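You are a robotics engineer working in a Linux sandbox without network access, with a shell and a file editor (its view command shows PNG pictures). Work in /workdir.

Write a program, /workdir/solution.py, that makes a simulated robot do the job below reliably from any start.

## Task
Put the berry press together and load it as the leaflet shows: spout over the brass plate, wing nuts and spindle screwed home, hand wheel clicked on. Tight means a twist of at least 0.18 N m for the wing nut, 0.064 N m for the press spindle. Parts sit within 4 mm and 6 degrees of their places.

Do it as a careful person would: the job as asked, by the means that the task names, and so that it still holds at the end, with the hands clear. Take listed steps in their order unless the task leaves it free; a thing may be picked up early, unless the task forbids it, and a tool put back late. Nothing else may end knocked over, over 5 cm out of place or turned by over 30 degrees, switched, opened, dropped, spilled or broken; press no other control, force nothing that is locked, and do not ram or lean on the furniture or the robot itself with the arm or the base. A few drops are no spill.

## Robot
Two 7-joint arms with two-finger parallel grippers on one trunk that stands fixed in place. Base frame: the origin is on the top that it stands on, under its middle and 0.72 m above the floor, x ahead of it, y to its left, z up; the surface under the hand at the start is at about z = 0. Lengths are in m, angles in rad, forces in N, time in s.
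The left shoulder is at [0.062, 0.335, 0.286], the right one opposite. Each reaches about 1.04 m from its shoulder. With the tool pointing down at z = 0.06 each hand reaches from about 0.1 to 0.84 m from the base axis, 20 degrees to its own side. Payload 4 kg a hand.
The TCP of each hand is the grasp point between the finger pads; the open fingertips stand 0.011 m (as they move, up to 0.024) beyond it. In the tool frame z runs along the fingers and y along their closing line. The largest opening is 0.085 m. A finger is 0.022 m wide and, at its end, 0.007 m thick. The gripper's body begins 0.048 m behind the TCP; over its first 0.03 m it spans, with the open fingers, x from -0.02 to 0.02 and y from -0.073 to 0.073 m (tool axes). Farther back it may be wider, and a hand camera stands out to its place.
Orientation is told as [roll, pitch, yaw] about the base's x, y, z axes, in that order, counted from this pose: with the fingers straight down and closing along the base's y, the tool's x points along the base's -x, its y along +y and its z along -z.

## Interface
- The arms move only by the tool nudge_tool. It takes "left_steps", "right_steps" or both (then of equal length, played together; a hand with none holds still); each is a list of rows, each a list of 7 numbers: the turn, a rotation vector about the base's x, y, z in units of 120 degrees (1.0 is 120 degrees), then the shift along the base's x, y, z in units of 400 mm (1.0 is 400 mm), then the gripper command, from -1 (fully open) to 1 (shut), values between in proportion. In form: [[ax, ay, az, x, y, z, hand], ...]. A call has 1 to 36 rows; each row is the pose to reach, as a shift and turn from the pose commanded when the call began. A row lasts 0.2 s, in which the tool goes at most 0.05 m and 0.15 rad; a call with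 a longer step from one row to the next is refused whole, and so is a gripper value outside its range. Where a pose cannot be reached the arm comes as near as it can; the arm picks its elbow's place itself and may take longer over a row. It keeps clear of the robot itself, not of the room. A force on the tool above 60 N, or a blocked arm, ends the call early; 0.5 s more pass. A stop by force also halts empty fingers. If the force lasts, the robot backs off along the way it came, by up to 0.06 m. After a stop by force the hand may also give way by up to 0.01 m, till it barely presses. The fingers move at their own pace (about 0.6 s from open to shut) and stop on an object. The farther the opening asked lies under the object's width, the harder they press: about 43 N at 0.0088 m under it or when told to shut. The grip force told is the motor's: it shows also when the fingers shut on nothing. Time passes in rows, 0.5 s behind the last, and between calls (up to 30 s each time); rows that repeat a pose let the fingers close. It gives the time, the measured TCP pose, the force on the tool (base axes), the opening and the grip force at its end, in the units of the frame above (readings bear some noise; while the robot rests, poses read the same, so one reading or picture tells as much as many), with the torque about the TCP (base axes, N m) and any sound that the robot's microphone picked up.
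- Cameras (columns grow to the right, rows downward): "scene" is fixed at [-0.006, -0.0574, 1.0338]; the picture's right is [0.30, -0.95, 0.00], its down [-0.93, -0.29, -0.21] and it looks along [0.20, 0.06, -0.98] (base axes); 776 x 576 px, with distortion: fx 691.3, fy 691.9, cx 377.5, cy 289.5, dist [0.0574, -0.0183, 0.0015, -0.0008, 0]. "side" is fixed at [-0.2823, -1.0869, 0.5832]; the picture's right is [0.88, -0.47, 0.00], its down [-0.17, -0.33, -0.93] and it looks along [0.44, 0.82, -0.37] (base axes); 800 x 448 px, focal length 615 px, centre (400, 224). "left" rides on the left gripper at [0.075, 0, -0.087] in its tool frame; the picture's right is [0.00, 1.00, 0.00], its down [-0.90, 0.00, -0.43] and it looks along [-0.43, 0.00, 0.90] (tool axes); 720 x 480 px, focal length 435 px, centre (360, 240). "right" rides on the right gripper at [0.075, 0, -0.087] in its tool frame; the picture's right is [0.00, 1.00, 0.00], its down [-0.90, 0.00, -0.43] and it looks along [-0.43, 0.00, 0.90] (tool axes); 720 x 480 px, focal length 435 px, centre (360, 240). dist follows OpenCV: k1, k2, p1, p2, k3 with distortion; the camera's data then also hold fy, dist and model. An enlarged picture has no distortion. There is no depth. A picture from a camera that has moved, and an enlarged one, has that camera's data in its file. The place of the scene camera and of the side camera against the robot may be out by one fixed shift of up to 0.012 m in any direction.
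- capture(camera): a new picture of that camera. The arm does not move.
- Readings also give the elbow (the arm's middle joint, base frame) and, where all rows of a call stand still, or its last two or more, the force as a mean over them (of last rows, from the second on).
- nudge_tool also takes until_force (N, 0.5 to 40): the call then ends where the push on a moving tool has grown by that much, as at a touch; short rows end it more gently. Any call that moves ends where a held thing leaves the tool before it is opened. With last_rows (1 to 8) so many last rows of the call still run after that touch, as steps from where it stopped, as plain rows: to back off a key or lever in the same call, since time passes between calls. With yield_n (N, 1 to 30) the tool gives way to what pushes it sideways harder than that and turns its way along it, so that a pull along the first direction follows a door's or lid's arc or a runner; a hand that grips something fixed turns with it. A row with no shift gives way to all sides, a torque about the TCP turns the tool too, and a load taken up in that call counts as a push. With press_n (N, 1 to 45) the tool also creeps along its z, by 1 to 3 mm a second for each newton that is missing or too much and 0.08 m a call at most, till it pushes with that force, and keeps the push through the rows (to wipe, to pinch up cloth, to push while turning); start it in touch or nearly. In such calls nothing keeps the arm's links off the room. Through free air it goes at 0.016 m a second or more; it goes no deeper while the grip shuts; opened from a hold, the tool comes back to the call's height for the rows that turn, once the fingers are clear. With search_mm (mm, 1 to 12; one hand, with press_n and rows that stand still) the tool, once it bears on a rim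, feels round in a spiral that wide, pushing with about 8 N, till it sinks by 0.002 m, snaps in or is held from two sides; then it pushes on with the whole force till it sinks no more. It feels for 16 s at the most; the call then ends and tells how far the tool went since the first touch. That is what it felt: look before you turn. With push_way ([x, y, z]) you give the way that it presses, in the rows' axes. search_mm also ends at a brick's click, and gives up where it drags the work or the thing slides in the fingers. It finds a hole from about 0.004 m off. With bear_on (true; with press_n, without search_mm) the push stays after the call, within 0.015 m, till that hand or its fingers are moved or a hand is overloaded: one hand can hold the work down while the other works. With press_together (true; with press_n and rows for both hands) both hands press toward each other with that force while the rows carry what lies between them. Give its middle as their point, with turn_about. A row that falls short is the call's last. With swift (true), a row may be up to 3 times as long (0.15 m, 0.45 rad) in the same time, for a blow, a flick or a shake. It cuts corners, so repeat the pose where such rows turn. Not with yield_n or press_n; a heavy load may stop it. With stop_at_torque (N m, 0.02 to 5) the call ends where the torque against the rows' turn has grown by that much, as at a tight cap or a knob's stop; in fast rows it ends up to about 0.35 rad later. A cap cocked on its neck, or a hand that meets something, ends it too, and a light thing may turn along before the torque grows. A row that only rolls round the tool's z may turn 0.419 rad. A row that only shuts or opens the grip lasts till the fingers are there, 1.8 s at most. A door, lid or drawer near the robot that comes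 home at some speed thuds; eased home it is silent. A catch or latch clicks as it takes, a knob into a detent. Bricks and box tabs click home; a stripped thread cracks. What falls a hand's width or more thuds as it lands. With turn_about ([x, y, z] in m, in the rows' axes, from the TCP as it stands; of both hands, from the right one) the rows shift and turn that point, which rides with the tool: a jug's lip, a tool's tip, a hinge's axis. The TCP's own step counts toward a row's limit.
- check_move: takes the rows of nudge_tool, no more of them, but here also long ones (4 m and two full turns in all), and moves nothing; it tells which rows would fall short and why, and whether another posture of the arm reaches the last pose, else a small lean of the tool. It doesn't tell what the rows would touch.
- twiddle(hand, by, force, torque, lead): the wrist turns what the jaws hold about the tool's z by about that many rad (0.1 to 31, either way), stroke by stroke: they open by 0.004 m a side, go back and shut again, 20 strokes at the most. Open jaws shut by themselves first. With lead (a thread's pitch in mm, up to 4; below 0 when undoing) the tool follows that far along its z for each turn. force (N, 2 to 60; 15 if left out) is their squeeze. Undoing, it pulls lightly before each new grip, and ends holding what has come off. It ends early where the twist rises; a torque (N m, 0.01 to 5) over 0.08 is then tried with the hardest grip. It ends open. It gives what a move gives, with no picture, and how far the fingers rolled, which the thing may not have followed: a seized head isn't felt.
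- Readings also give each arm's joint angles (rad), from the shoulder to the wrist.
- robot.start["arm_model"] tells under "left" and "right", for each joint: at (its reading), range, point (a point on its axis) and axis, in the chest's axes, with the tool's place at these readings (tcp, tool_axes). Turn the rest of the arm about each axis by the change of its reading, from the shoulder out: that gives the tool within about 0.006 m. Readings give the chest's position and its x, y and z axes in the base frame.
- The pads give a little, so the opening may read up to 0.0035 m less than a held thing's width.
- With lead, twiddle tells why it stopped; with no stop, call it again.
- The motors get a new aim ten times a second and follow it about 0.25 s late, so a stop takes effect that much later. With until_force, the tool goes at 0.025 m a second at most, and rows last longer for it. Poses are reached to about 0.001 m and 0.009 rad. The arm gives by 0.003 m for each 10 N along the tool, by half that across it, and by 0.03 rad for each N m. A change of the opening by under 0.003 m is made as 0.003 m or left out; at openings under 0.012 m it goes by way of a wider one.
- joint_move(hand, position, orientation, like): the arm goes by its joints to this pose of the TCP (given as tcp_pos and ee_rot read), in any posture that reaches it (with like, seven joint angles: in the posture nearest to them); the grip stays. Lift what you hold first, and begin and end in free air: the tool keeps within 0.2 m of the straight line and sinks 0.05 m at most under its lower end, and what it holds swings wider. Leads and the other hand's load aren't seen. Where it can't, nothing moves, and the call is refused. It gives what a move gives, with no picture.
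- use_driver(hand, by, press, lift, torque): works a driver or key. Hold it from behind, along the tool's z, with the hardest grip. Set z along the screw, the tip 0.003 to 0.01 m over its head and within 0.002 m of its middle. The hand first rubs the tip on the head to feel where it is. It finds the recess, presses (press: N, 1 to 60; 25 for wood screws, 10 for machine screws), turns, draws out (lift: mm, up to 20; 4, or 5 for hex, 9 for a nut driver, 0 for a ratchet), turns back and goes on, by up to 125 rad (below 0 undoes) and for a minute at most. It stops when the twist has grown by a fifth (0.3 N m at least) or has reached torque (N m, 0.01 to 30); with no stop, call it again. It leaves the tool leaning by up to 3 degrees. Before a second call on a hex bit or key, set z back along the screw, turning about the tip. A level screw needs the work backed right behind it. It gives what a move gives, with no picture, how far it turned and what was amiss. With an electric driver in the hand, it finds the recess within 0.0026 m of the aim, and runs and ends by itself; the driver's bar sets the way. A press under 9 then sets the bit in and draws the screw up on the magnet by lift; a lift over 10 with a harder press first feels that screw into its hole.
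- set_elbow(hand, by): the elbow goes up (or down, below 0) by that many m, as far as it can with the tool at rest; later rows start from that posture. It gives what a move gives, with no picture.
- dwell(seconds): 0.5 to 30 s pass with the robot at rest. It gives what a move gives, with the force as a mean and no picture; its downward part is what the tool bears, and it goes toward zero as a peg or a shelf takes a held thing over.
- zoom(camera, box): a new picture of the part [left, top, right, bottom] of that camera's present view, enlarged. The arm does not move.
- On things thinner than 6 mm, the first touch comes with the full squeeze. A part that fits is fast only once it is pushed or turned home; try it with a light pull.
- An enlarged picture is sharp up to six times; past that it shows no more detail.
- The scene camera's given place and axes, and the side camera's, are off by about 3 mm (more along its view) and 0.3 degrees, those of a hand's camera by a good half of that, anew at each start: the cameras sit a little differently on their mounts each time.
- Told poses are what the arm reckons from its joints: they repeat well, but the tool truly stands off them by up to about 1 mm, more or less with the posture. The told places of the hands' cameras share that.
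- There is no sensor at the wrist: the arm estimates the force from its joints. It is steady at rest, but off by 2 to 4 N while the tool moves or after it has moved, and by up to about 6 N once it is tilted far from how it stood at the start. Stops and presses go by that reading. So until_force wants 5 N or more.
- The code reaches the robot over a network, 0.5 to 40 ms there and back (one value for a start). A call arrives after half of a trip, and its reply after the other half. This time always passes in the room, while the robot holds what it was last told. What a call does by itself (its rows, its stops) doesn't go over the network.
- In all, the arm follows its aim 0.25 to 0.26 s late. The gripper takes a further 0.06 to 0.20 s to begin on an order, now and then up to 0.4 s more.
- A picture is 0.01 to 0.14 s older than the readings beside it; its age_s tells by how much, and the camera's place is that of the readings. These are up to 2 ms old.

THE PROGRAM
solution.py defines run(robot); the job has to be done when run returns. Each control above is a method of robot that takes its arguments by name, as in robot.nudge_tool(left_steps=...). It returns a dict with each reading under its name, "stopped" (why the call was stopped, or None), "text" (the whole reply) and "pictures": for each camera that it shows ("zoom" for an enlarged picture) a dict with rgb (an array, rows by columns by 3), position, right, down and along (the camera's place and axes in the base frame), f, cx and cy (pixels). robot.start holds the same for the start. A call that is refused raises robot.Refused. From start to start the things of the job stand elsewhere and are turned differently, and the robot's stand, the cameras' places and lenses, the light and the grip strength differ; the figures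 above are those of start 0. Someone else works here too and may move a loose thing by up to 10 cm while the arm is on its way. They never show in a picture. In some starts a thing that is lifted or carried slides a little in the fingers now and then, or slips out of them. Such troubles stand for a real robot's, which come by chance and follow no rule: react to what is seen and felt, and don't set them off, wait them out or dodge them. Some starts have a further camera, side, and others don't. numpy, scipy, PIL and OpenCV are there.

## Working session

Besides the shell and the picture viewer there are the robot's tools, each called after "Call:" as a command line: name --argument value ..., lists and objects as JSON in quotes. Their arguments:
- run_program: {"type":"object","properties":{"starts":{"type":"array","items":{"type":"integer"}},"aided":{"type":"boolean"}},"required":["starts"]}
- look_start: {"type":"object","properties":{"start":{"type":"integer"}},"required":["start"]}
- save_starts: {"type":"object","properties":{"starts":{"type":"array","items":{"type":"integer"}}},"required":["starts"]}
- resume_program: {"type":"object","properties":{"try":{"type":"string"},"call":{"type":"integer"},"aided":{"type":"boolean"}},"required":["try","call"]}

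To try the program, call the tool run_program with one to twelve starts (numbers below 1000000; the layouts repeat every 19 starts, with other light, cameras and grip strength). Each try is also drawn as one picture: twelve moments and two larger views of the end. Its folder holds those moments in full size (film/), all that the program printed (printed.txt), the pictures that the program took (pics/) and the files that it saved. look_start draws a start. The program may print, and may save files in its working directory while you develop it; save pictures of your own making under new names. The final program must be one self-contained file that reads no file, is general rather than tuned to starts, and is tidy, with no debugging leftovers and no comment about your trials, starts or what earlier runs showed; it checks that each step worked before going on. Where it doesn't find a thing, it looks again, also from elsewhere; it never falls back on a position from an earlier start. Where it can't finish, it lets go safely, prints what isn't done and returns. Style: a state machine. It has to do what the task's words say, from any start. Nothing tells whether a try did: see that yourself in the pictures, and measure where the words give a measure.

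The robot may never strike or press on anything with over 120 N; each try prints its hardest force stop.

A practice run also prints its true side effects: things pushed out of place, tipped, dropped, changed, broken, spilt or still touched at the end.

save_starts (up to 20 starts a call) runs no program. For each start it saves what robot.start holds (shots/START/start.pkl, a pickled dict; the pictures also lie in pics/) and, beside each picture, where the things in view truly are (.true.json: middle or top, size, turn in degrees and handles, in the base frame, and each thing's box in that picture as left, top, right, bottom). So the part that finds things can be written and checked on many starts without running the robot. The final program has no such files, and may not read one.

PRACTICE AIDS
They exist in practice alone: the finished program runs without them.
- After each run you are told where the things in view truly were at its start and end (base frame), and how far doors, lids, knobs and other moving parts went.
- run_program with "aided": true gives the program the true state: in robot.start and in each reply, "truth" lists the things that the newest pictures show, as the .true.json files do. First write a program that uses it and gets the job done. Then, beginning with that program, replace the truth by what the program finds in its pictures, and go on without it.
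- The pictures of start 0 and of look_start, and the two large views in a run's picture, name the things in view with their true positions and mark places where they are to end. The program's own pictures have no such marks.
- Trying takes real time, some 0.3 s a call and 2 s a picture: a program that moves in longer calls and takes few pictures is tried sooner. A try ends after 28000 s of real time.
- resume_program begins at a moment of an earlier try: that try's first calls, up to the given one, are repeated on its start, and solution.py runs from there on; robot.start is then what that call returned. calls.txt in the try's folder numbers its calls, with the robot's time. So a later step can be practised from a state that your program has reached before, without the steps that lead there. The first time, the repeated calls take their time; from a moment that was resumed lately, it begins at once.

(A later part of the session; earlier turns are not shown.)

```bash
cd /workdir; ls; wc -l src/*.py; cat src/00_head.py src/14_things.py
```

```text
dev
pics
runs
shots
solution.py
src
start0
view
   87 src/00_head.py
  135 src/10_shape.py
  166 src/12_parts.py
  159 src/14_things.py
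  206 src/20_view.py
  120 src/22_survey.py
  399 src/30_arm.py
  191 src/40_scene.py
  435 src/50_job.py
 1898 total
"""Put the berry press together and load it, in the order of the leaflet."""

import collections
import contextlib
import enum
import functools
import heapq
import itertools

import cv2
import numpy as np
from scipy.spatial import ConvexHull
from scipy.spatial.transform import Rotation

cv2.setNumThreads(1)

MM = 0.001
DEG = np.pi / 180
X, Y, Z = np.eye(3)
HANDS = ("left", "right")

# Which of the turns about and shifts along x, y and z a fit may make.
ANY_WAY, UPRIGHT, ON_TABLE = (1, 1, 1, 1, 1, 1), (0, 0, 1, 1, 1, 1), (0, 0, 1, 1, 1, 0)
SHIFT_ONLY, SIDEWAYS = (0, 0, 0, 1, 1, 1), (0, 0, 0, 1, 1, 0)


# ----------------------------------------------------------------------------
# Poses (4 x 4 matrices, in metres)
# ----------------------------------------------------------------------------

def unit(v):
    v = np.asarray(v, float)
    return v / np.maximum(np.linalg.norm(v, axis=-1, keepdims=True), 1e-12)


def rot(vector):
    return Rotation.from_rotvec(vector).as_matrix()


def rotvec(matrix):
    return Rotation.from_matrix(matrix[..., :3, :3]).as_rotvec()


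def pose(position=(0, 0, 0), axes=np.eye(3)):
    position, axes = np.asarray(position, float), np.asarray(axes, float)
    out = np.zeros(np.broadcast_shapes(position.shape[:-1], axes.shape[:-2]) + (4, 4))
    out[..., :3, :3], out[..., :3, 3], out[..., 3, 3] = axes, position, 1
    return out


def turn(vector):
    return pose(axes=rot(vector))


def inv(frame):
    return np.linalg.inv(frame)


def apply(frame, points):
    """Points given in `frame`, told in the frame's parent; frames may be stacked."""
    points = np.asarray(points)
    if points.ndim == 1:
        return frame[..., :3, :3] @ points + frame[..., :3, 3]
    return points @ np.swapaxes(frame[..., :3, :3], -1, -2) + frame[..., None, :3, 3]


def angle(a, b):
    return np.arccos(np.clip(np.sum(unit(a) * unit(b), -1), -1, 1))


def swing(a, b):
    """The rotation vector of the shortest turn from direction a to direction b."""
    return unit(np.cross(a, b)) * angle(a, b)[..., None]


def wrap(a):
    return (a + np.pi) % (2 * np.pi) - np.pi


def heading(v):
    return np.arctan2(v[..., 1], v[..., 0])


def compass(a):
    return np.stack([np.cos(a), np.sin(a), np.zeros_like(a)], -1)


# ----------------------------------------------------------------------------
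# The things of the job
# ----------------------------------------------------------------------------

# A tint weighs how much redder, yellower and lighter than the table a spot is, how busy it is, and
# whether its grain runs away from the robot. The last number is the threshold.
RED, PINK = (3, 0, 0.3, 0.5, 0, 0.8), (2.1, -3.4, -0.9, -0.5, 0, 0.6)
WHITE, STEEL = (-6, -2.8, -0.5, 0.6, 0, 1), (-4.8, -1.3, -1.4, 1.7, 0, 1)
BROWN, DARK = (4.3, -1, 0, 2, 0, 0.4), (-1.5, 0.3, -0.7, 2.9, 0, 1.1)
SLATS, BRASS = (0.1, 1.2, -0.2, 2.3, 0, 0.9), (-0.4, 2.3, 1.4, 1.5, 0, 1.5)
BORED, PINE = (0, 0, 0.5, 2, 0, 0.6), (0, 0.6, 0.7, 0.3, 0.8, -0.4)

ALL_ROUND = range(0, 360, 15)

# `tool` is the hand's pose in the part's axes. Only a `final` grip lets the part be put into the press.
Grip = collections.namedtuple("Grip", "width tool cost final")

# A thread takes `length` mm above its seat and is tight from a twist of `tight` N m on.
# The fingers clear the part's head all round at an opening of `span` mm, and tighten it in turns of `nip` rad,
# with the TCP `tcp` mm above the part's underside.
Thread = collections.namedtuple("Thread", "pitch length tight span nip tcp")


def top_grips(width, floor, yaws=ALL_ROUND, leans=(0, 8, 16, 24, 32), offset=(0, 0), cost=0.0):
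    """Grips from above across `width`, with the lowest corner of the fingertips at the height `floor`."""
    grips = []
    for yaw, lean in itertools.product(yaws, sorted({side * lean * DEG for lean in leans for side in (-1, 1)})):
        tips = pose(MM * np.array([offset[0] - 8 * np.sin(lean), offset[1], floor + 11 * abs(np.sin(lean))]))
        tool = turn(yaw * DEG * Z) @ tips @ pose(axes=rot(lean * Y) @ DOWN) @ pose(-finger_reach(width) * MM * Z)
        grips.append(Grip(width, tool, cost + 0.8 * abs(lean) + 3 * lean ** 2, True))
    return grips


def side_grips(width, height, yaws=range(0, 360, 10), depths=(7, 4), offset=(0, 0)):
    """Grips from the side or from below, with the fingertips `depths` past the axis, to pass a part on or shift it."""
    leans = [side * lean for lean in range(45, 166, 15) for side in (-1, 1)]
    return [Grip(width, pose(MM * np.array([*offset, height]), rot(yaw * DEG * Z) @ rot(lean * DEG * Y) @ DOWN)
                 @ pose((depth - finger_reach(width)) * MM * Z), 2 - 0.1 * depth + abs(abs(lean) - 95) / 100, False)
            for yaw, lean, depth in itertools.product(yaws, leans, depths)]


class Thing:
    """Something on the table, how it looks, and where it was last seen.

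    It looks the same after a turn by `period` degrees about its axis (0: after any turn).
    It stands within `askew` degrees of facing the robot.
    `grain` is the size in mm of the detail that would only mislead the search for its edges.
    """

    def __init__(self, name, shape, tint, period=0, tilts=(0,), askew=180, grain=0.3, by_hue=False,
                 least_share=0.42):
        self.name, self.shape, self.tint, self.period, self.tilts = name, shape, np.array(tint), period, tilts
        self.askew, self.grain, self.by_hue, self.least_share = askew, grain, by_hue, least_share
        self.free = UPRIGHT
        self.pose = None
        self.missed_at = []       # where it was looked for in vain

    @property
    def centre(self):
        return apply(self.pose, self.shape.centre)

    def lowest(self, poses):
        return apply(poses, self.shape.corners)[..., 2].min(-1)

    def guesses(self, about, spread, count, tumbled=False):
        """Poses in which it might lie with its middle near the point."""
        random = np.random.default_rng(1)
        tilts = random.choice([*self.tilts, 25, 50, 75, 90, 90, 105, 160, 180] if tumbled else self.tilts, count)
        yaws = np.linspace(-self.askew, self.askew, count, endpoint=False) * DEG
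        axes = rot(compass(random.uniform(0, 2 * np.pi, count)) * tilts[:, None] * DEG) @ rot(np.outer(yaws, Z))
        return pose(about + random.normal(0, spread, (count, 3)) - axes @ self.shape.centre, axes)


class Part(Thing):
    """A part that goes into the press, centred on `base`, with its underside `height` mm above the table.

    It first meets its base `entry` mm above that. The fingers let go of it `fall` mm above that.
    """

    def __init__(self, name, shape, tint, base, height, entry, grips, across=0, squeeze=9, fall=0, thread=None,
                 snaps=False, reversible=False, **looks):
        super().__init__(name, shape, tint, **looks)
        self.base, self.place, self.entry = base, pose((across * MM, 0, height * MM)), entry * MM
        self.grips, self.squeeze, self.thread, self.reversible = grips, squeeze, thread, reversible
        self.fall, self.snaps, self.free = fall * MM, snaps, ANY_WAY
        self.foot = getattr(base, "foot", base)
        self.fitted = False

    @property
    def seat(self):
        """Its pose once it is in its place: on its base, and a little nearer to the middle of the press."""
        seat, base = self.foot.pose @ self.place, self.base
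        if base is not self.foot:
            top = base.shape.corners[:, 2].max() * Z
            astray = apply(base.pose, top) - apply(self.foot.pose @ base.place, top)
            seat[:3, 3] += astray - np.clip(0.3 * astray, -0.4 * MM, 0.4 * MM)
        return seat

    def misfit(self):
        """How far it lies beside and above its place, and by what angle it is off."""
        off = inv(self.seat) @ self.pose
        shift = apply(off, self.shape.centre) - self.shape.centre
        folds = 360 // self.period if self.period and not self.thread else 0
        askew = wrap(folds * heading(off[:3, 0])) / max(folds, 1)
        return np.hypot(*shift[:2]), shift[2], 0 if self.shape.rounded else np.hypot(angle(off[:3, 2], Z), askew)

    @property
    def seated(self):
        beside, above, askew = self.misfit()
        return np.hypot(beside, above) < (8 if self.fall else 3.2) * MM and askew < 5 * DEG

    @property
    def on_thread(self):
        beside, above, askew = self.misfit()
        return bool(self.thread) and beside < 2.5 * MM and abs(above) < (self.thread.length + 2) * MM and askew < 7 * DEG

    def seen_at(self, at):
        upside_down = self.reversible and at[2, 2] < 0
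        self.pose = at @ pose(2 * self.shape.centre, FLIP) if upside_down else at


def press_parts(foot):
    """The parts in the order of the leaflet."""
    by_spout = top_grips(18, 9.5, [-90], offset=(66, 0))
    by_wall = [grip for y in (-49, 49) for grip in top_grips(5, 9.5, leans=(0, 12), offset=(0, y), cost=0.5)]
    upturned = side_grips(18, 15, [90, 270], offset=(0, -68))
    pan = Part("juice pan", pan_shape(), WHITE, foot, 14, 7, by_spout + by_wall + upturned, period=360)
    strainer = Part("strainer plate", strainer_shape(), WHITE, pan, 18, 20, top_grips(57.4, 5) + side_grips(57.4, 12, depths=[2]),
                    tilts=(0, 10))
    cage = Part("slatted cage", cage_shape(), SLATS, strainer, 22, 16, top_grips(72.5, 36) + side_grips(72.5, 15),
                reversible=True, tilts=(0, 12), grain=0.5)
    pouch = Part("berry pouch", pouch_shape(), PINK, cage, 32, 50, top_grips(53, 23) + side_grips(53, 12),
                 squeeze=4, fall=29, reversible=True, tilts=(0, 20), grain=0.8, by_hue=True, least_share=0.3)
    plate = Part("press plate", plate_shape(), BROWN, cage, 68, 14, top_grips(14, 11.5) + side_grips(58, 5),
                 tilts=(0, 12))
    block = Part("thrust block", block_shape(), DARK, plate, 78, 14, top_grips(34, 7) + side_grips(34, 8),
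                 tilts=(0, 15, 30))
    yoke_grips = top_grips(28, 2.5, (0, 180)) + top_grips(28, 5, (0, 180), cost=0.5)
    for x in (-45, 45):
        yoke_grips += side_grips(28, 6, (0, 180), offset=(x, 0))
        yoke_grips += [Grip(12, pose(6 * MM * Z, rot(side * 90 * DEG * X)) @ grip.tool, 1.5 + grip.cost, False)
                       for side in (-1, 1) for grip in top_grips(12, -8, (0, 180), offset=(x, 0))]
    yoke = Part("press yoke", yoke_shape(), RED, foot, 112, 28, yoke_grips, period=180, tilts=(0, 0, 10))
    nut_grips = side_grips(35.8, 13.5, (90, 270))
    for floor in (2, 4.5):
        nut_grips += top_grips(16, floor, (0, 180), [0], cost=0.1 * floor)
        nut_grips += top_grips(35.8, floor + 5, (90, 270), [0], cost=0.5 + 0.1 * floor)
    nuts = [Part("wing nut", nut_shape(), BRASS, foot, 124, 16, nut_grips, across=across,
                 thread=Thread(1.25, 7.3, 0.18, 46, 0.2, 27.5),
                 period=180, tilts=(0, 0, 25, 50, 90, 122)) for across in (-POST, POST)]
    spindle = Part("press spindle", spindle_shape(), STEEL, yoke, 102.5, 28,
                   top_grips(28, 42.5, leans=[0]) + side_grips(11.5, 24) + side_grips(11.5, 17) + side_grips(28, 50),
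                   thread=Thread(3, 9, 0.064, 36, 1.0, 66.5),
                   tilts=(0, 68, 79, 79, 90, 100), grain=0.7, by_hue=True, least_share=0.33)
    wheel = Part("hand wheel", wheel_shape(), RED, spindle, 159, 13, top_grips(58, 1.5) + side_grips(58, 6.5),
                 snaps=True, tilts=(0, 15))
    return [pan, strainer, cage, pouch, plate, block, yoke, *nuts, spindle, wheel]
```

```bash
cd /workdir; cat src/22_survey.py
```

```text
class Survey:
    """Views from high up, in which things are sought by their tint first and then by their edges."""

    CELL = 0.004
    GRID = np.stack(np.meshgrid(np.arange(0, 0.8, CELL), np.arange(-0.8, 0.8, CELL), 0.018, indexing="ij"), -1)[:, :, 0]

    def __init__(self, views, robot_solids):
        self.views, self.looks, self.weights = views, [], []
        self.table = np.ones(self.GRID.shape[:2], bool)
        for view in views:
            red, green, blue = cv2.split(np.log(cv2.GaussianBlur(view.picture.rgb.astype(np.float32), (0, 0), 0.8) + 10))
            light = (red + green) / 2
            gy, gx = np.gradient(cv2.GaussianBlur(light, (0, 0), 1))
            xx, xy, yy = (cv2.GaussianBlur(v, (0, 0), 4) for v in (gx * gx, gx * gy, gy * gy))
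            busy = 10 * np.sqrt(np.abs((xx + yy) / 2 - np.hypot((xx - yy) / 2, xy)))
            colour = np.dstack([red - green, green - blue, light])
            unhidden = np.pad(~view.covered(view.blockers + robot_solids)[1:-1, 1:-1], 1)
            middle = self._pixels(view, self.GRID[25:140, 65:-65])
            colour -= np.median(colour[middle][unhidden[middle]], axis=0)
            self.looks.append(np.dstack([colour, busy, (xx - yy) / (xx + yy + 1e-6)]))
            self.weights.append(unhidden.astype(np.float32))

    @staticmethod
    def _pixels(view, points):
        u, v, _ = view.project(points)
        return (np.clip(v + 0.5, 0, view.picture.height - 1).astype(int),
                np.clip(u + 0.5, 0, view.picture.width - 1).astype(int))

    def explain(self, things):
        """Make the pixels of things that were found count for less in the search for others."""
        for view, weights in zip(self.views, self.weights):
            weights[view.covered([(thing.shape, thing.pose) for thing in things]) & (weights > 0)] = 0.15

    def bound(self, about, width):
        """Search only within `width` to either side of a point, which leaves out the floor."""
        self.table = np.abs(self.GRID[..., 1] - about[1]) < width

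    def _likeness(self, maps, points):
        """For each point, how well the views agree that it has the tint, from -1 to 1."""
        total, count = 0, 0.5
        for view, likeness, weights in zip(self.views, maps, self.weights):
            pixels = self._pixels(view, points)
            seen = weights[pixels] > 0
            total, count = total + (2 * likeness[pixels] - 1) * seen, count + seen
        return (total - 0.35) / count

    def _maps(self, thing, everywhere=False):
        """For each view, how much each pixel has the thing's tint; `everywhere` also where others were found."""
        return [np.clip(look @ thing.tint[:-1] - thing.tint[-1], 0, 1) * (weights > 0 if everywhere else weights)
                for look, weights in zip(self.looks, self.weights)]

    def _spots(self, thing, maps, region, lifts=(0,)):
        """Yield the places, `lifts` above the grid, that have the thing's tint over about its size; the clearest first."""
        size, peaks, taken = 0.4 * thing.shape.radius / self.CELL, [], []
        for lift in lifts:
            grid = self.GRID + lift * Z
            plan = np.maximum(self._likeness(maps, grid) + 0.7, 0)
            blobs = (cv2.GaussianBlur(plan, (0, 0), size) - 0.9 * cv2.GaussianBlur(plan, (0, 0), 2 * size)) * region
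            peak = (blobs >= cv2.dilate(blobs, np.ones((5, 5), np.uint8))) & (blobs > 0.2 * blobs.max())
            peaks += zip(blobs[peak], grid[peak])
        for _, spot in sorted(peaks, key=lambda peak: -peak[0]):
            if all(np.linalg.norm((spot - other) * (1, 1, 0.25)) > 0.011 for other in taken):
                taken.append(spot)
                yield spot

    def _views_of(self, thing, spot):
        if thing.shape.radius > 0.2:
            return self.views
        views = [view for view, weights in zip(self.views, self.weights) if weights[self._pixels(view, spot)]]
        return sorted(views, key=lambda view: np.linalg.norm(view.eye - spot))[:4]

    def _judge(self, thing, maps, starts, views):
        """The merit and the pose of the best fit from these starts."""
        best, share = refine(thing, starts, views, free=thing.free, spin=(thing.period, thing.askew) == (360, 180))
        like = self._likeness(maps, apply(best, thing.shape.skin)).mean()
        misses = sum(np.linalg.norm(apply(best, thing.shape.centre) - at) < 0.012 for at in thing.missed_at)
        return share * (1.3 + like) * len(views) / (len(views) + 1) / (1 + 0.4 * misses), best

    def _search(self, thing, maps, spot, views, tumbled, free):
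        """Two finds near the spot: from the rough poses that suit the tint, and from those that suit the edges."""
        shape = thing.shape
        near, around = (thing.guesses(spot, spread * shape.radius, count * (1 + 2 * tumbled), tumbled)
                        for spread, count in ((0.15, 1500), (0.5, 600)))
        if free is ON_TABLE:
            for poses in (near, around):
                poses[:, 2, 3] += 0.005 - thing.lowest(poses)
        widths = np.geomspace(max(5, 0.1 * shape.radius / MM), 3, 4)
        by_tint = near[np.argsort(-self._likeness(maps, apply(near, shape.skin)).mean(1))[:160:2]]
        by_edges = fit(shape, around, views, widths[:3], 36, free)[0][:60]
        return [self._judge(thing, maps, fit(shape, poses, views, widths, 60, free)[0], views)
                for poses in (by_tint, by_edges)]

    def at(self, thing, place, solids):
        """The find, if the place is in view, of the thing lying just there among the solids."""
        views = [view.behind(solids) for view in self._views_of(thing, apply(place, thing.shape.centre))]
        return [self._judge(thing, self._maps(thing, True), place[None], views)] if views else []

    def on_table(self, thing, tumbled):
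        """Finds of the thing on the table; each is a merit and a pose."""
        maps, found = self._maps(thing), []
        for rank, spot in zip(range(14), self._spots(thing, maps, self.table)):
            if any(merit > max(0.33, 0.75 - 0.07 * rank) for merit, _ in found):
                break
            if views := self._views_of(thing, spot):
                found += [(merit / (1 + max(0, abs(thing.lowest(at) - 0.005) - 0.008) / 0.015), at)
                          for merit, at in self._search(thing, maps, spot, views, tumbled, ON_TABLE)]
        return found

    def on_press(self, part, solids):
        """Finds of a part that may have fallen on the press, which is made of the solids."""
        maps, found = self._maps(part, True), []
        region = np.linalg.norm((self.GRID - part.foot.centre)[..., :2], axis=2) < 0.11
        lifts = np.arange(0.005, part.place[2, 3] + 0.04, 0.015)
        for spot in itertools.islice(self._spots(part, maps, region, lifts), 8):
            if views := [view.behind(solids) for view in self._views_of(part, spot)]:
                found += self._search(part, maps, spot, views, True, UPRIGHT)
        return [(merit, at) for merit, at in found
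                if np.mean(clearance(apply(at, part.shape.skin)[:, None], solids) < -2 * MM) < 0.05]
```

```bash
cd /workdir; sed -n 1,420p src/50_job.py
```

```text
# ----------------------------------------------------------------------------
# The job, as a state machine
# ----------------------------------------------------------------------------

class State(enum.Enum):
    """Each state is carried out by the method of Job that has its name, which gives the next state."""

    PREPARE = enum.auto()
    SURVEY = enum.auto()
    NEXT_PART = enum.auto()
    AIM = enum.auto()
    LOCATE = enum.auto()
    PICK = enum.auto()
    SHOVE = enum.auto()
    HAND_OVER = enum.auto()
    CARRY = enum.auto()
    LOWER = enum.auto()
    LET_GO = enum.auto()
    START_THREAD = enum.auto()
    SCREW = enum.auto()
    CLICK_ON = enum.auto()
    CENTRE = enum.auto()
    VERIFY = enum.auto()
    RECOVER = enum.auto()
    PUT_DOWN = enum.auto()
    FINISH = enum.auto()
    DONE = enum.auto()


class Job:
    STATIONS = ((0.46, 0.47, 10), (0.58, 0.3, 15), (0.38, 0.26, 22), (0.5, 0.08, 10))   # camera x, |y|; lean
    LEAST_MERIT = 0.22
    MOST_SETBACKS = 7
    TWIST_MARGIN = 0.1        # N m that a reading of the twist has to lie above what counts as tight

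    def __init__(self, robot):
        self.link = Link(robot)
        self.leaflet = Thing("leaflet", leaflet_shape(), WHITE, 360, askew=25)
        self.foot = Thing("press foot", foot_shape(), RED, 360)
        self.parts = press_parts(self.foot)
        socket = Thing("socket", socket_shape(), BORED)
        boards = [Thing("board", board_shape(), PINE, 180) for _ in range(2)]
        self.scene = Scene(self.link, [self.foot, self.leaflet, socket, *self.parts, *boards])
        self.arm = self.scene.arms[0]
        self.aimed = None         # the arm and the base that it has just measured
        self.setbacks = collections.Counter()
        self.drags = 0            # how often a part has been dragged toward the middle
        self.lost = True          # whether the table has to be surveyed

    @property
    def part(self):
        """The part whose turn it is."""
        return next((part for part in self.parts if not part.fitted), None)

    @property
    def snapped(self):
        """Whether the part that was picked up last has been heard to click."""
        return "snap" in self.link.heard or "click" in self.link.heard

    def run(self, state=State.PREPARE):
        while state is not State.DONE:
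            try:
                state = getattr(self, state.name.lower())()
            except Setback as setback:
                print(f"Setback: {setback}.")
                self.lost |= isinstance(setback, Lost)
                self.setbacks[self.part] += 1
                state = State.RECOVER if self.setbacks[self.part] < self.MOST_SETBACKS + 3 else State.FINISH

    def use(self, arm):
        """Work with this arm, with the other one out of its way."""
        self.scene.other(arm).park()
        self.arm = arm
        return arm

    def move_press(self, foot_pose):
        """Note a new pose of the foot, with all that it carries."""
        for part in self.parts:
            if part.fitted:
                part.pose = foot_pose @ inv(self.foot.pose) @ part.pose
        self.foot.pose = foot_pose

    def measure_press(self, thing):
        """Measure the foot, and from close by one thing of the press; tells whether that was seen."""
        foot, frames = self.foot, [(self.foot.centre, 0.115)]
        if thing is not foot:
            frames.append((thing.centre, thing.shape.radius + 0.012))
        wide, *close = self.arm.inspect(thing.centre, *frames, variant=self.setbacks[self.part])
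        at, share = refine(foot, foot.pose[None], [view.behind(self.scene.solids([foot])) for view in wide], 6, UPRIGHT)
        if share < foot.least_share:
            raise Lost("the press is no longer where it was seen")
        self.move_press(pose(-at[2, 3] * Z) @ at)
        if close:
            views = [view.behind(self.scene.solids([thing])) for view in close[0]]
            at, share = (refine(thing, thing.seat[None], views, 4, SIDEWAYS) if thing.shape.rounded
                         else refine(thing, thing.pose[None], views, spin=bool(thing.period and thing.thread)))
            if share < thing.least_share:
                return False
            thing.seen_at(at)
        self.aimed = self.arm, thing
        return True

    def check_press(self):
        """Make sure, from where the hand is, that the foot still stands where it was measured."""
        foot = self.foot
        view = self.arm.look().behind(self.arm.hand_solids()[2:] + self.scene.solids([foot]))
        at, share = refine(foot, foot.pose[None], [view], 3, ON_TABLE)
        if share < 0.25 or np.linalg.norm((at - foot.pose)[:3, 3]) > 4 * MM:
            raise Setback("the press seems to have been moved")

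    def find(self, survey, thing, found):
        """The likeliest pose of the thing, or None; it cannot be one of the things that are `found` already."""
        press = [(part.shape, part.pose) for part in self.parts if part.fitted]
        astray = thing is self.part and any(self.setbacks.values())
        places = [] if thing.pose is None else [thing.pose]
        finds = []
        if astray:
            press.append((self.foot.shape, self.foot.pose))
            places.append(thing.seat)
            finds += survey.on_press(thing, press)
        stayed = [(1.15 * merit, at) for place in places for merit, at in survey.at(thing, place, press)]
        if astray or not any(merit > 0.7 for merit, _ in stayed):
            finds += survey.on_table(thing, tumbled=astray)
        twins = [other.centre for other in found if other.name == thing.name]
        finds = [(merit, at) for merit, at in finds + stayed if merit > self.LEAST_MERIT
                 and all(np.linalg.norm(apply(at, thing.shape.centre) - twin) > 0.6 * thing.shape.radius for twin in twins)]
        return max(finds, key=lambda find: find[0])[1] if finds else None

    def touch(self, part):
        """Set the shut fingertips on top of a part."""
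        arm, top = self.arm, apply(part.pose, part.shape.corners[:, 2].max() * Z)
        tools = pose(top, [tool_axes(yaw * DEG) for yaw in ALL_ROUND]) @ pose(-finger_reach(0) * MM * Z)
        tools = tools[np.argsort(arm.chain.strain(tools) + 0.1 * np.linalg.norm(rotvec(inv(arm.tool) @ tools), axis=1))]
        arm.grip(0)
        if not any(arm.go(pose(HOVER * Z) @ tool, [tool]) for tool in tools[:8]):
            raise Setback(f"the {arm.name} hand cannot get at the {part.name}")
        if not arm.line(arm.aim @ pose((HOVER + 0.006) * Z), speed=0.008, until_force=5):
            raise Setback(f"the fingertips do not meet the {part.name}")

    # The states

    def prepare(self):
        for arm in self.scene.arms:
            arm.rise(arm.rest[2, 3])
        for arm in sorted(self.scene.arms, key=lambda arm: -arm.side * arm.tool[1, 3]):
            arm.park()
        return State.SURVEY

    def survey(self):
        """Look over the table from high up, each time from other places, and find everything on it."""
        views, attempt = [], sum(self.setbacks.values())
        jitter = np.random.default_rng(attempt).uniform(-0.04, 0.04, (len(self.STATIONS), 3)) * bool(attempt)
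        for arm in self.scene.arms[::-1]:
            self.use(arm).grip(WIDE_OPEN)
            for (x, y, lean), shift in zip(self.STATIONS, jitter):
                arm.calibrated = arm.calibrated or arm.calibrate()
                eye = pose(shift + (x, y * arm.side, 0.52), tool_axes(0, -lean * DEG))
                if arm.go(eye @ pose(-CAMERA_MOUNT[:3, 3])):
                    views.append(arm.look())
            if self.foot.pose is not None:
                with contextlib.suppress(Setback):
                    pair, = arm.inspect(self.foot.centre, (self.foot.centre, 0.125), variant=attempt)
                    views += [view.coarser(self.foot.centre, 1) for view in pair]
        survey, fitted = Survey(views, self.scene.trunk), [part for part in self.parts if part.fitted]
        found = list(fitted)
        for thing in sorted(self.scene.things, key=lambda thing: thing is not self.leaflet and tuple(thing.tint) != RED):
            if thing in fitted:
                continue
            at = self.find(survey, thing, found)
            if thing is not self.foot:
                thing.pose = at
            elif at is None:
                raise Lost("the press foot is not to be seen")
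            else:
                self.move_press(at)
                survey.bound(thing.centre, 0.66 if attempt else 0.56)
            if at is not None:
                found.append(thing)
                survey.explain([thing, *fitted] if thing is self.foot else [thing])
        self.aimed, self.lost = None, False
        return State.NEXT_PART

    def next_part(self):
        return State.AIM if self.part else State.FINISH

    def aim(self):
        part = self.part
        if part.pose is None:
            raise Lost(f"the {part.name} has not been seen")
        part.seen_at(part.pose)
        nearest = self.scene.arms[int(part.centre[1] < 0)]
        picker, grip, _ = next(self.scene.pickups(part), (nearest, None, 0))
        placer = picker if grip is None or grip.final else self.scene.other(picker)
        if self.aimed != (placer, part.base):
            self.use(placer)
            if not self.measure_press(part.base):
                raise Setback(f"the {part.base.name} is not to be seen in the press")
        self.use(picker)
        return State.LOCATE

    def locate(self):
        part = self.part
        frame = part.centre, 1.2 * part.shape.radius + 0.009
        try:
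            views, = self.arm.inspect(part.centre, frame, variant=self.setbacks[part])
        except Setback:
            views, = self.use(self.scene.other(self.arm)).inspect(part.centre, frame, variant=self.setbacks[part])
        starts = np.concatenate([[part.pose], part.guesses(part.centre, 0.002, 300, tumbled=True)])
        at, share = refine(part, starts, [view.behind(self.scene.solids([part])) for view in views], spin=bool(part.period))
        if share < part.least_share:
            part.missed_at.append(part.centre)
            raise Lost(f"the {part.name} is not where it was seen")
        part.seen_at(at)
        return State.VERIFY if part.seated and not part.thread else State.PICK

    def pick(self):
        part = self.part
        on_thread = part.on_thread
        for arm, grip, gap in itertools.islice(self.scene.pickups(part), 24):
            tool = part.pose @ grip.tool
            self.use(arm).asked_gap = gap
            onward = tool @ stroke(FIRST_STROKE) if on_thread else [pose(0.03 * Z) @ tool]
            if (grip.final or not on_thread) and arm.go(tool @ standoff(part, grip), [tool, *onward]):
                break
        else:
            return State.SHOVE
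        arm.take(part, grip)
        if on_thread:
            arm.release(part.thread.span)
            arm.run(arm.aim @ stroke(FIRST_STROKE))
            return State.SCREW
        if arm.line(pose(0.025 * Z) @ arm.aim, speed=0.025, until_force=10):
            if arm.feels():
                arm.release(gap)
            raise Setback(f"the {part.name} did not come up with the hand")
        self.link.heard = ""
        return State.CARRY if grip.final else State.HAND_OVER

    def shove(self):
        """Push a part that no hand can take out into the open."""
        part = self.part
        for arm, first, last in itertools.islice(self.scene.shoves(part), self.setbacks[part], 30):
            self.use(arm).asked_gap = 0
            if arm.go(pose(0.05 * Z) @ first, [first, last]):
                if not arm.line(first, speed=0.025, until_force=6):
                    arm.line(last, speed=0.02, until_force=8)
                raise Lost(f"the {part.name} had to be pushed into the open")
        raise Lost(f"no hand can get at the {part.name}")

    def hand_over(self):
        part, giver, taker = self.part, self.arm, self.scene.other(self.arm)
        for tool, grip in itertools.islice(self.scene.meetings(giver), 0, 150, 5):
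            if not giver.go(tool, [tool @ pose(-0.06 * Z)]):
                continue
            giver.check_hold()
            part.pose = giver.tool @ giver.in_hand
            first, second, before, goal = part.pose @ grip.tool @ np.array(
                [pose((0, -0.05, -0.08)), pose((0, 0.05, -0.08)), standoff(part, grip), pose()])
            taker.asked_gap = WIDE_OPEN
            if taker.go(first, [second, before, goal]):
                break
        else:
            raise Setback(f"the hands find no way to pass the {part.name}")
        views = [taker.look(part.centre, part.shape.radius + 0.008)]
        taker.travel(stepped([first, second]))
        views.append(taker.look(part.centre, part.shape.radius + 0.008))
        part.pose, share = refine(part, part.pose[None], views, 3)
        taker.asked_gap = min(WIDE_OPEN, grip.width + SLACK)
        taker.travel(stepped([second, part.pose @ grip.tool @ standoff(part, grip)], 0.015))
        taker.take(part, grip)
        giver.release(min(WIDE_OPEN, giver.hold.width + SLACK))
        giver.line(giver.aim @ pose(-0.06 * Z))
        self.use(taker).check_hold()
        return State.CARRY

    def carry(self):
        part, arm = self.part, self.arm
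        lift = pose((part.entry - part.fall + HOVER) * Z)
        onward = [pose(), *stroke(FIRST_STROKE)] if part.thread else [pose()]
        placings = self.scene.placings(arm, part, arm.in_hand, arm.hold.width)[:8]
        if not any(arm.go(lift @ tool, tool @ onward) for _, tool in placings):
            raise Setback(f"the {arm.name} arm finds no way to bring the {part.name} to the press")
        for _ in range(4):
            slid = arm.check_hold()
            arm.line(lift @ self.goal(), speed=0.05)
            if slid < 1.5 * MM:
                self.check_press()
                return State.LOWER
        raise Setback(f"the {part.name} keeps sliding in the fingers")

    def goal(self):
        """The tool pose, near its present one, at which the held part would be let go in its place."""
        part, seat = self.part, self.part.seat
        now = inv(seat) @ self.arm.tool @ self.arm.in_hand
        yaw = rotvec(rot(swing(now[:3, 2], Z)) @ now[:3, :3])[2]
        if part.period and not part.thread:
            yaw = round(yaw / DEG / part.period) * part.period * DEG
        return pose(part.fall * Z) @ seat @ turn(yaw * Z) @ inv(self.arm.in_hand)

    def lower(self):
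        """Lower the held part till it bears; where it catches on the way, try just beside."""
        part, arm = self.part, self.arm
        rest = part.thread.length * MM if part.thread else 1.5 * MM * part.snaps
        lift = pose((part.entry - part.fall + 0.003) * Z)
        for aside in [np.zeros(3), *(1.3 * MM * compass(np.array([0, 3, 1, 4, 2, 5]) * 60 * DEG))]:
            goal = pose(aside) @ self.goal()
            arm.line(lift @ goal, goal, speed=0.012, until_force=6)
            if arm.tool[2, 3] < goal[2, 3] + rest + 3.5 * MM:
                return State.START_THREAD if part.thread else State.LET_GO
            arm.line(lift @ goal, speed=0.05)
            arm.check_hold()
        raise Setback(f"the {part.name} does not go down into its place")

    def let_go(self):
        part, arm = self.part, self.arm
        arm.release(max(13, arm.hold.width + LET_GO))
        part.pose = part.seat @ turn(heading((inv(part.seat) @ part.pose)[:3, 0]) * Z)
        arm.line(pose(0.035 * Z) @ arm.aim)
        return State.VERIFY

    def start_thread(self):
        part, arm = self.part, self.arm
        stopped = arm.run(arm.aim @ arm.in_hand @ stroke(-FIRST_STROKE, 0.14) @ inv(arm.in_hand), press_n=3)
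        arm.release(part.thread.span)
        if stopped:
            raise Setback(f"the {part.name} does not start on its thread")
        return State.SCREW

    def screw(self):
        """Turn the part stroke by stroke. Its twist is what the wrist's torque drops by as the fingers open."""
        part, arm, thread = self.part, self.arm, self.part.thread
        lowest = part.seat[2, 3] + thread.tcp * MM
        end = pose(part.seat[:3, 3] * (X + Y), rot(swing(arm.aim[:3, 2], -Z)) @ arm.aim[:3, :3])
        height, roll = lowest + np.clip(part.misfit()[1], 0, (thread.length - 0.5 * thread.pitch) * MM), 0.0
        arm.line(pose(height * Z) @ end, speed=0.04)
        wings = heading((inv(end) @ part.pose)[:3, 0])

        def rolled(to, step, pitch=0):
            rolls = np.linspace(roll, to, int(abs(to - roll) / step) + 2)
            heights = np.maximum(height - (rolls - roll) * pitch * MM / (2 * np.pi), lowest)
            return pose(np.outer(heights, Z)) @ end @ turn(np.outer(rolls, Z))

        nips, proofs = 2 * bool(self.setbacks[part]), 0
        for _ in range(int(3 * thread.length / thread.pitch) + 12):
            back = (wings + FIRST_STROKE) % np.pi - FIRST_STROKE if part.period else -FIRST_STROKE
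            back = roll if nips and roll < -thread.nip else back
            arm.run(rolled(back, 0.4))
            roll = back
            arm.grip(0)
            to = back + thread.nip if nips else 0
            way = rolled(to, 0.4 if height > lowest + 1.5 * thread.pitch * MM else 0.2, thread.pitch)
            stopped = arm.run(way[1:], **({} if nips else {"stop_at_torque": 0.5}))
            roll = wrap(rotvec(inv(end) @ arm.tool)[2] + FIRST_STROKE / 2) - FIRST_STROKE / 2
            height, wings = np.interp(roll, (back, to), way[[0, -1], 2, 3]), roll
            force, torque = arm.reading("force"), arm.reading("torque")[2]
            arm.grip(thread.span)
            end[:2, 3] += 0.07 * MM * np.clip(force - arm.reading("force"), -6, 6)[:2]
            proof = int(np.clip((torque - arm.reading("torque")[2] - thread.tight) / self.TWIST_MARGIN, 0, 2))
            nips = 4 if stopped or proof else max(0, nips - 1)
            proofs = proofs + proof if nips else 0
            if proofs >= 2 + (height > lowest + 2 * MM):
                part.pose = part.seat @ turn(heading((inv(part.seat) @ arm.tool)[:3, 0]) * Z)
                arm.line(pose(0.04 * Z) @ arm.aim)
                return State.VERIFY
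        raise Setback(f"the {part.name} does not get tight")

    def click_on(self):
        """Press on the dome with the shut fingertips, harder and harder, till it is heard to snap."""
        part, arm = self.part, self.arm
        self.touch(part)
        for force in (16, 24, 32, 39, 45, 45):
            arm.run([arm.aim] * 10, press_n=force)
            if self.snapped:
                arm.line(arm.aim @ pose(-0.03 * Z))
                return State.VERIFY
        raise Setback(f"the {part.name} does not click on")

    def centre(self):
        """Drag a part that has bounced aside to the middle of the press, under a light touch."""
        part, arm = self.part, self.arm
        self.touch(part)
        shift = (self.foot.pose - part.pose)[:3, 3] * (X + Y)
        arm.run(pose(np.outer(np.linspace(0, 1, 8), shift)) @ arm.aim, press_n=4)
        arm.line(pose(0.03 * Z) @ arm.aim, speed=0.05)
        self.drags += 1
        return State.VERIFY

    def verify(self):
        part = self.part
        self.arm.asked_gap = WIDE_OPEN
        if not self.measure_press(part):
            raise Setback(f"the {part.name} is not to be seen in its place")
        if not part.seated:
            raise Setback(f"the {part.name} does not sit right")
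        if part.snaps and not self.snapped:
            return State.CLICK_ON
        if part.fall and np.linalg.norm((self.foot.pose - part.pose)[:2, 3]) > (2 + 0.4 * self.drags) * MM:
            return State.CENTRE
        part.fitted = True
        return State.NEXT_PART

    def recover(self):
        """Get both hands empty and out of the way, then begin the step anew."""
        self.aimed = None
        for arm in sorted(self.scene.arms, key=lambda arm: bool(arm.held)):
            if arm.held and arm.feels():
                self.arm = arm
                return State.PUT_DOWN
            if arm.held:
                arm.release(WIDE_OPEN if arm.tool[2, 3] > 0.2 else arm.gap)
                self.part.pose, self.lost = None, True
            if not arm.parked:
                arm.withdraw()
                arm.park()
        if self.setbacks[self.part] >= self.MOST_SETBACKS:
            return State.FINISH
        return State.SURVEY if self.lost else State.NEXT_PART

    def put_down(self):
        arm = self.arm
```

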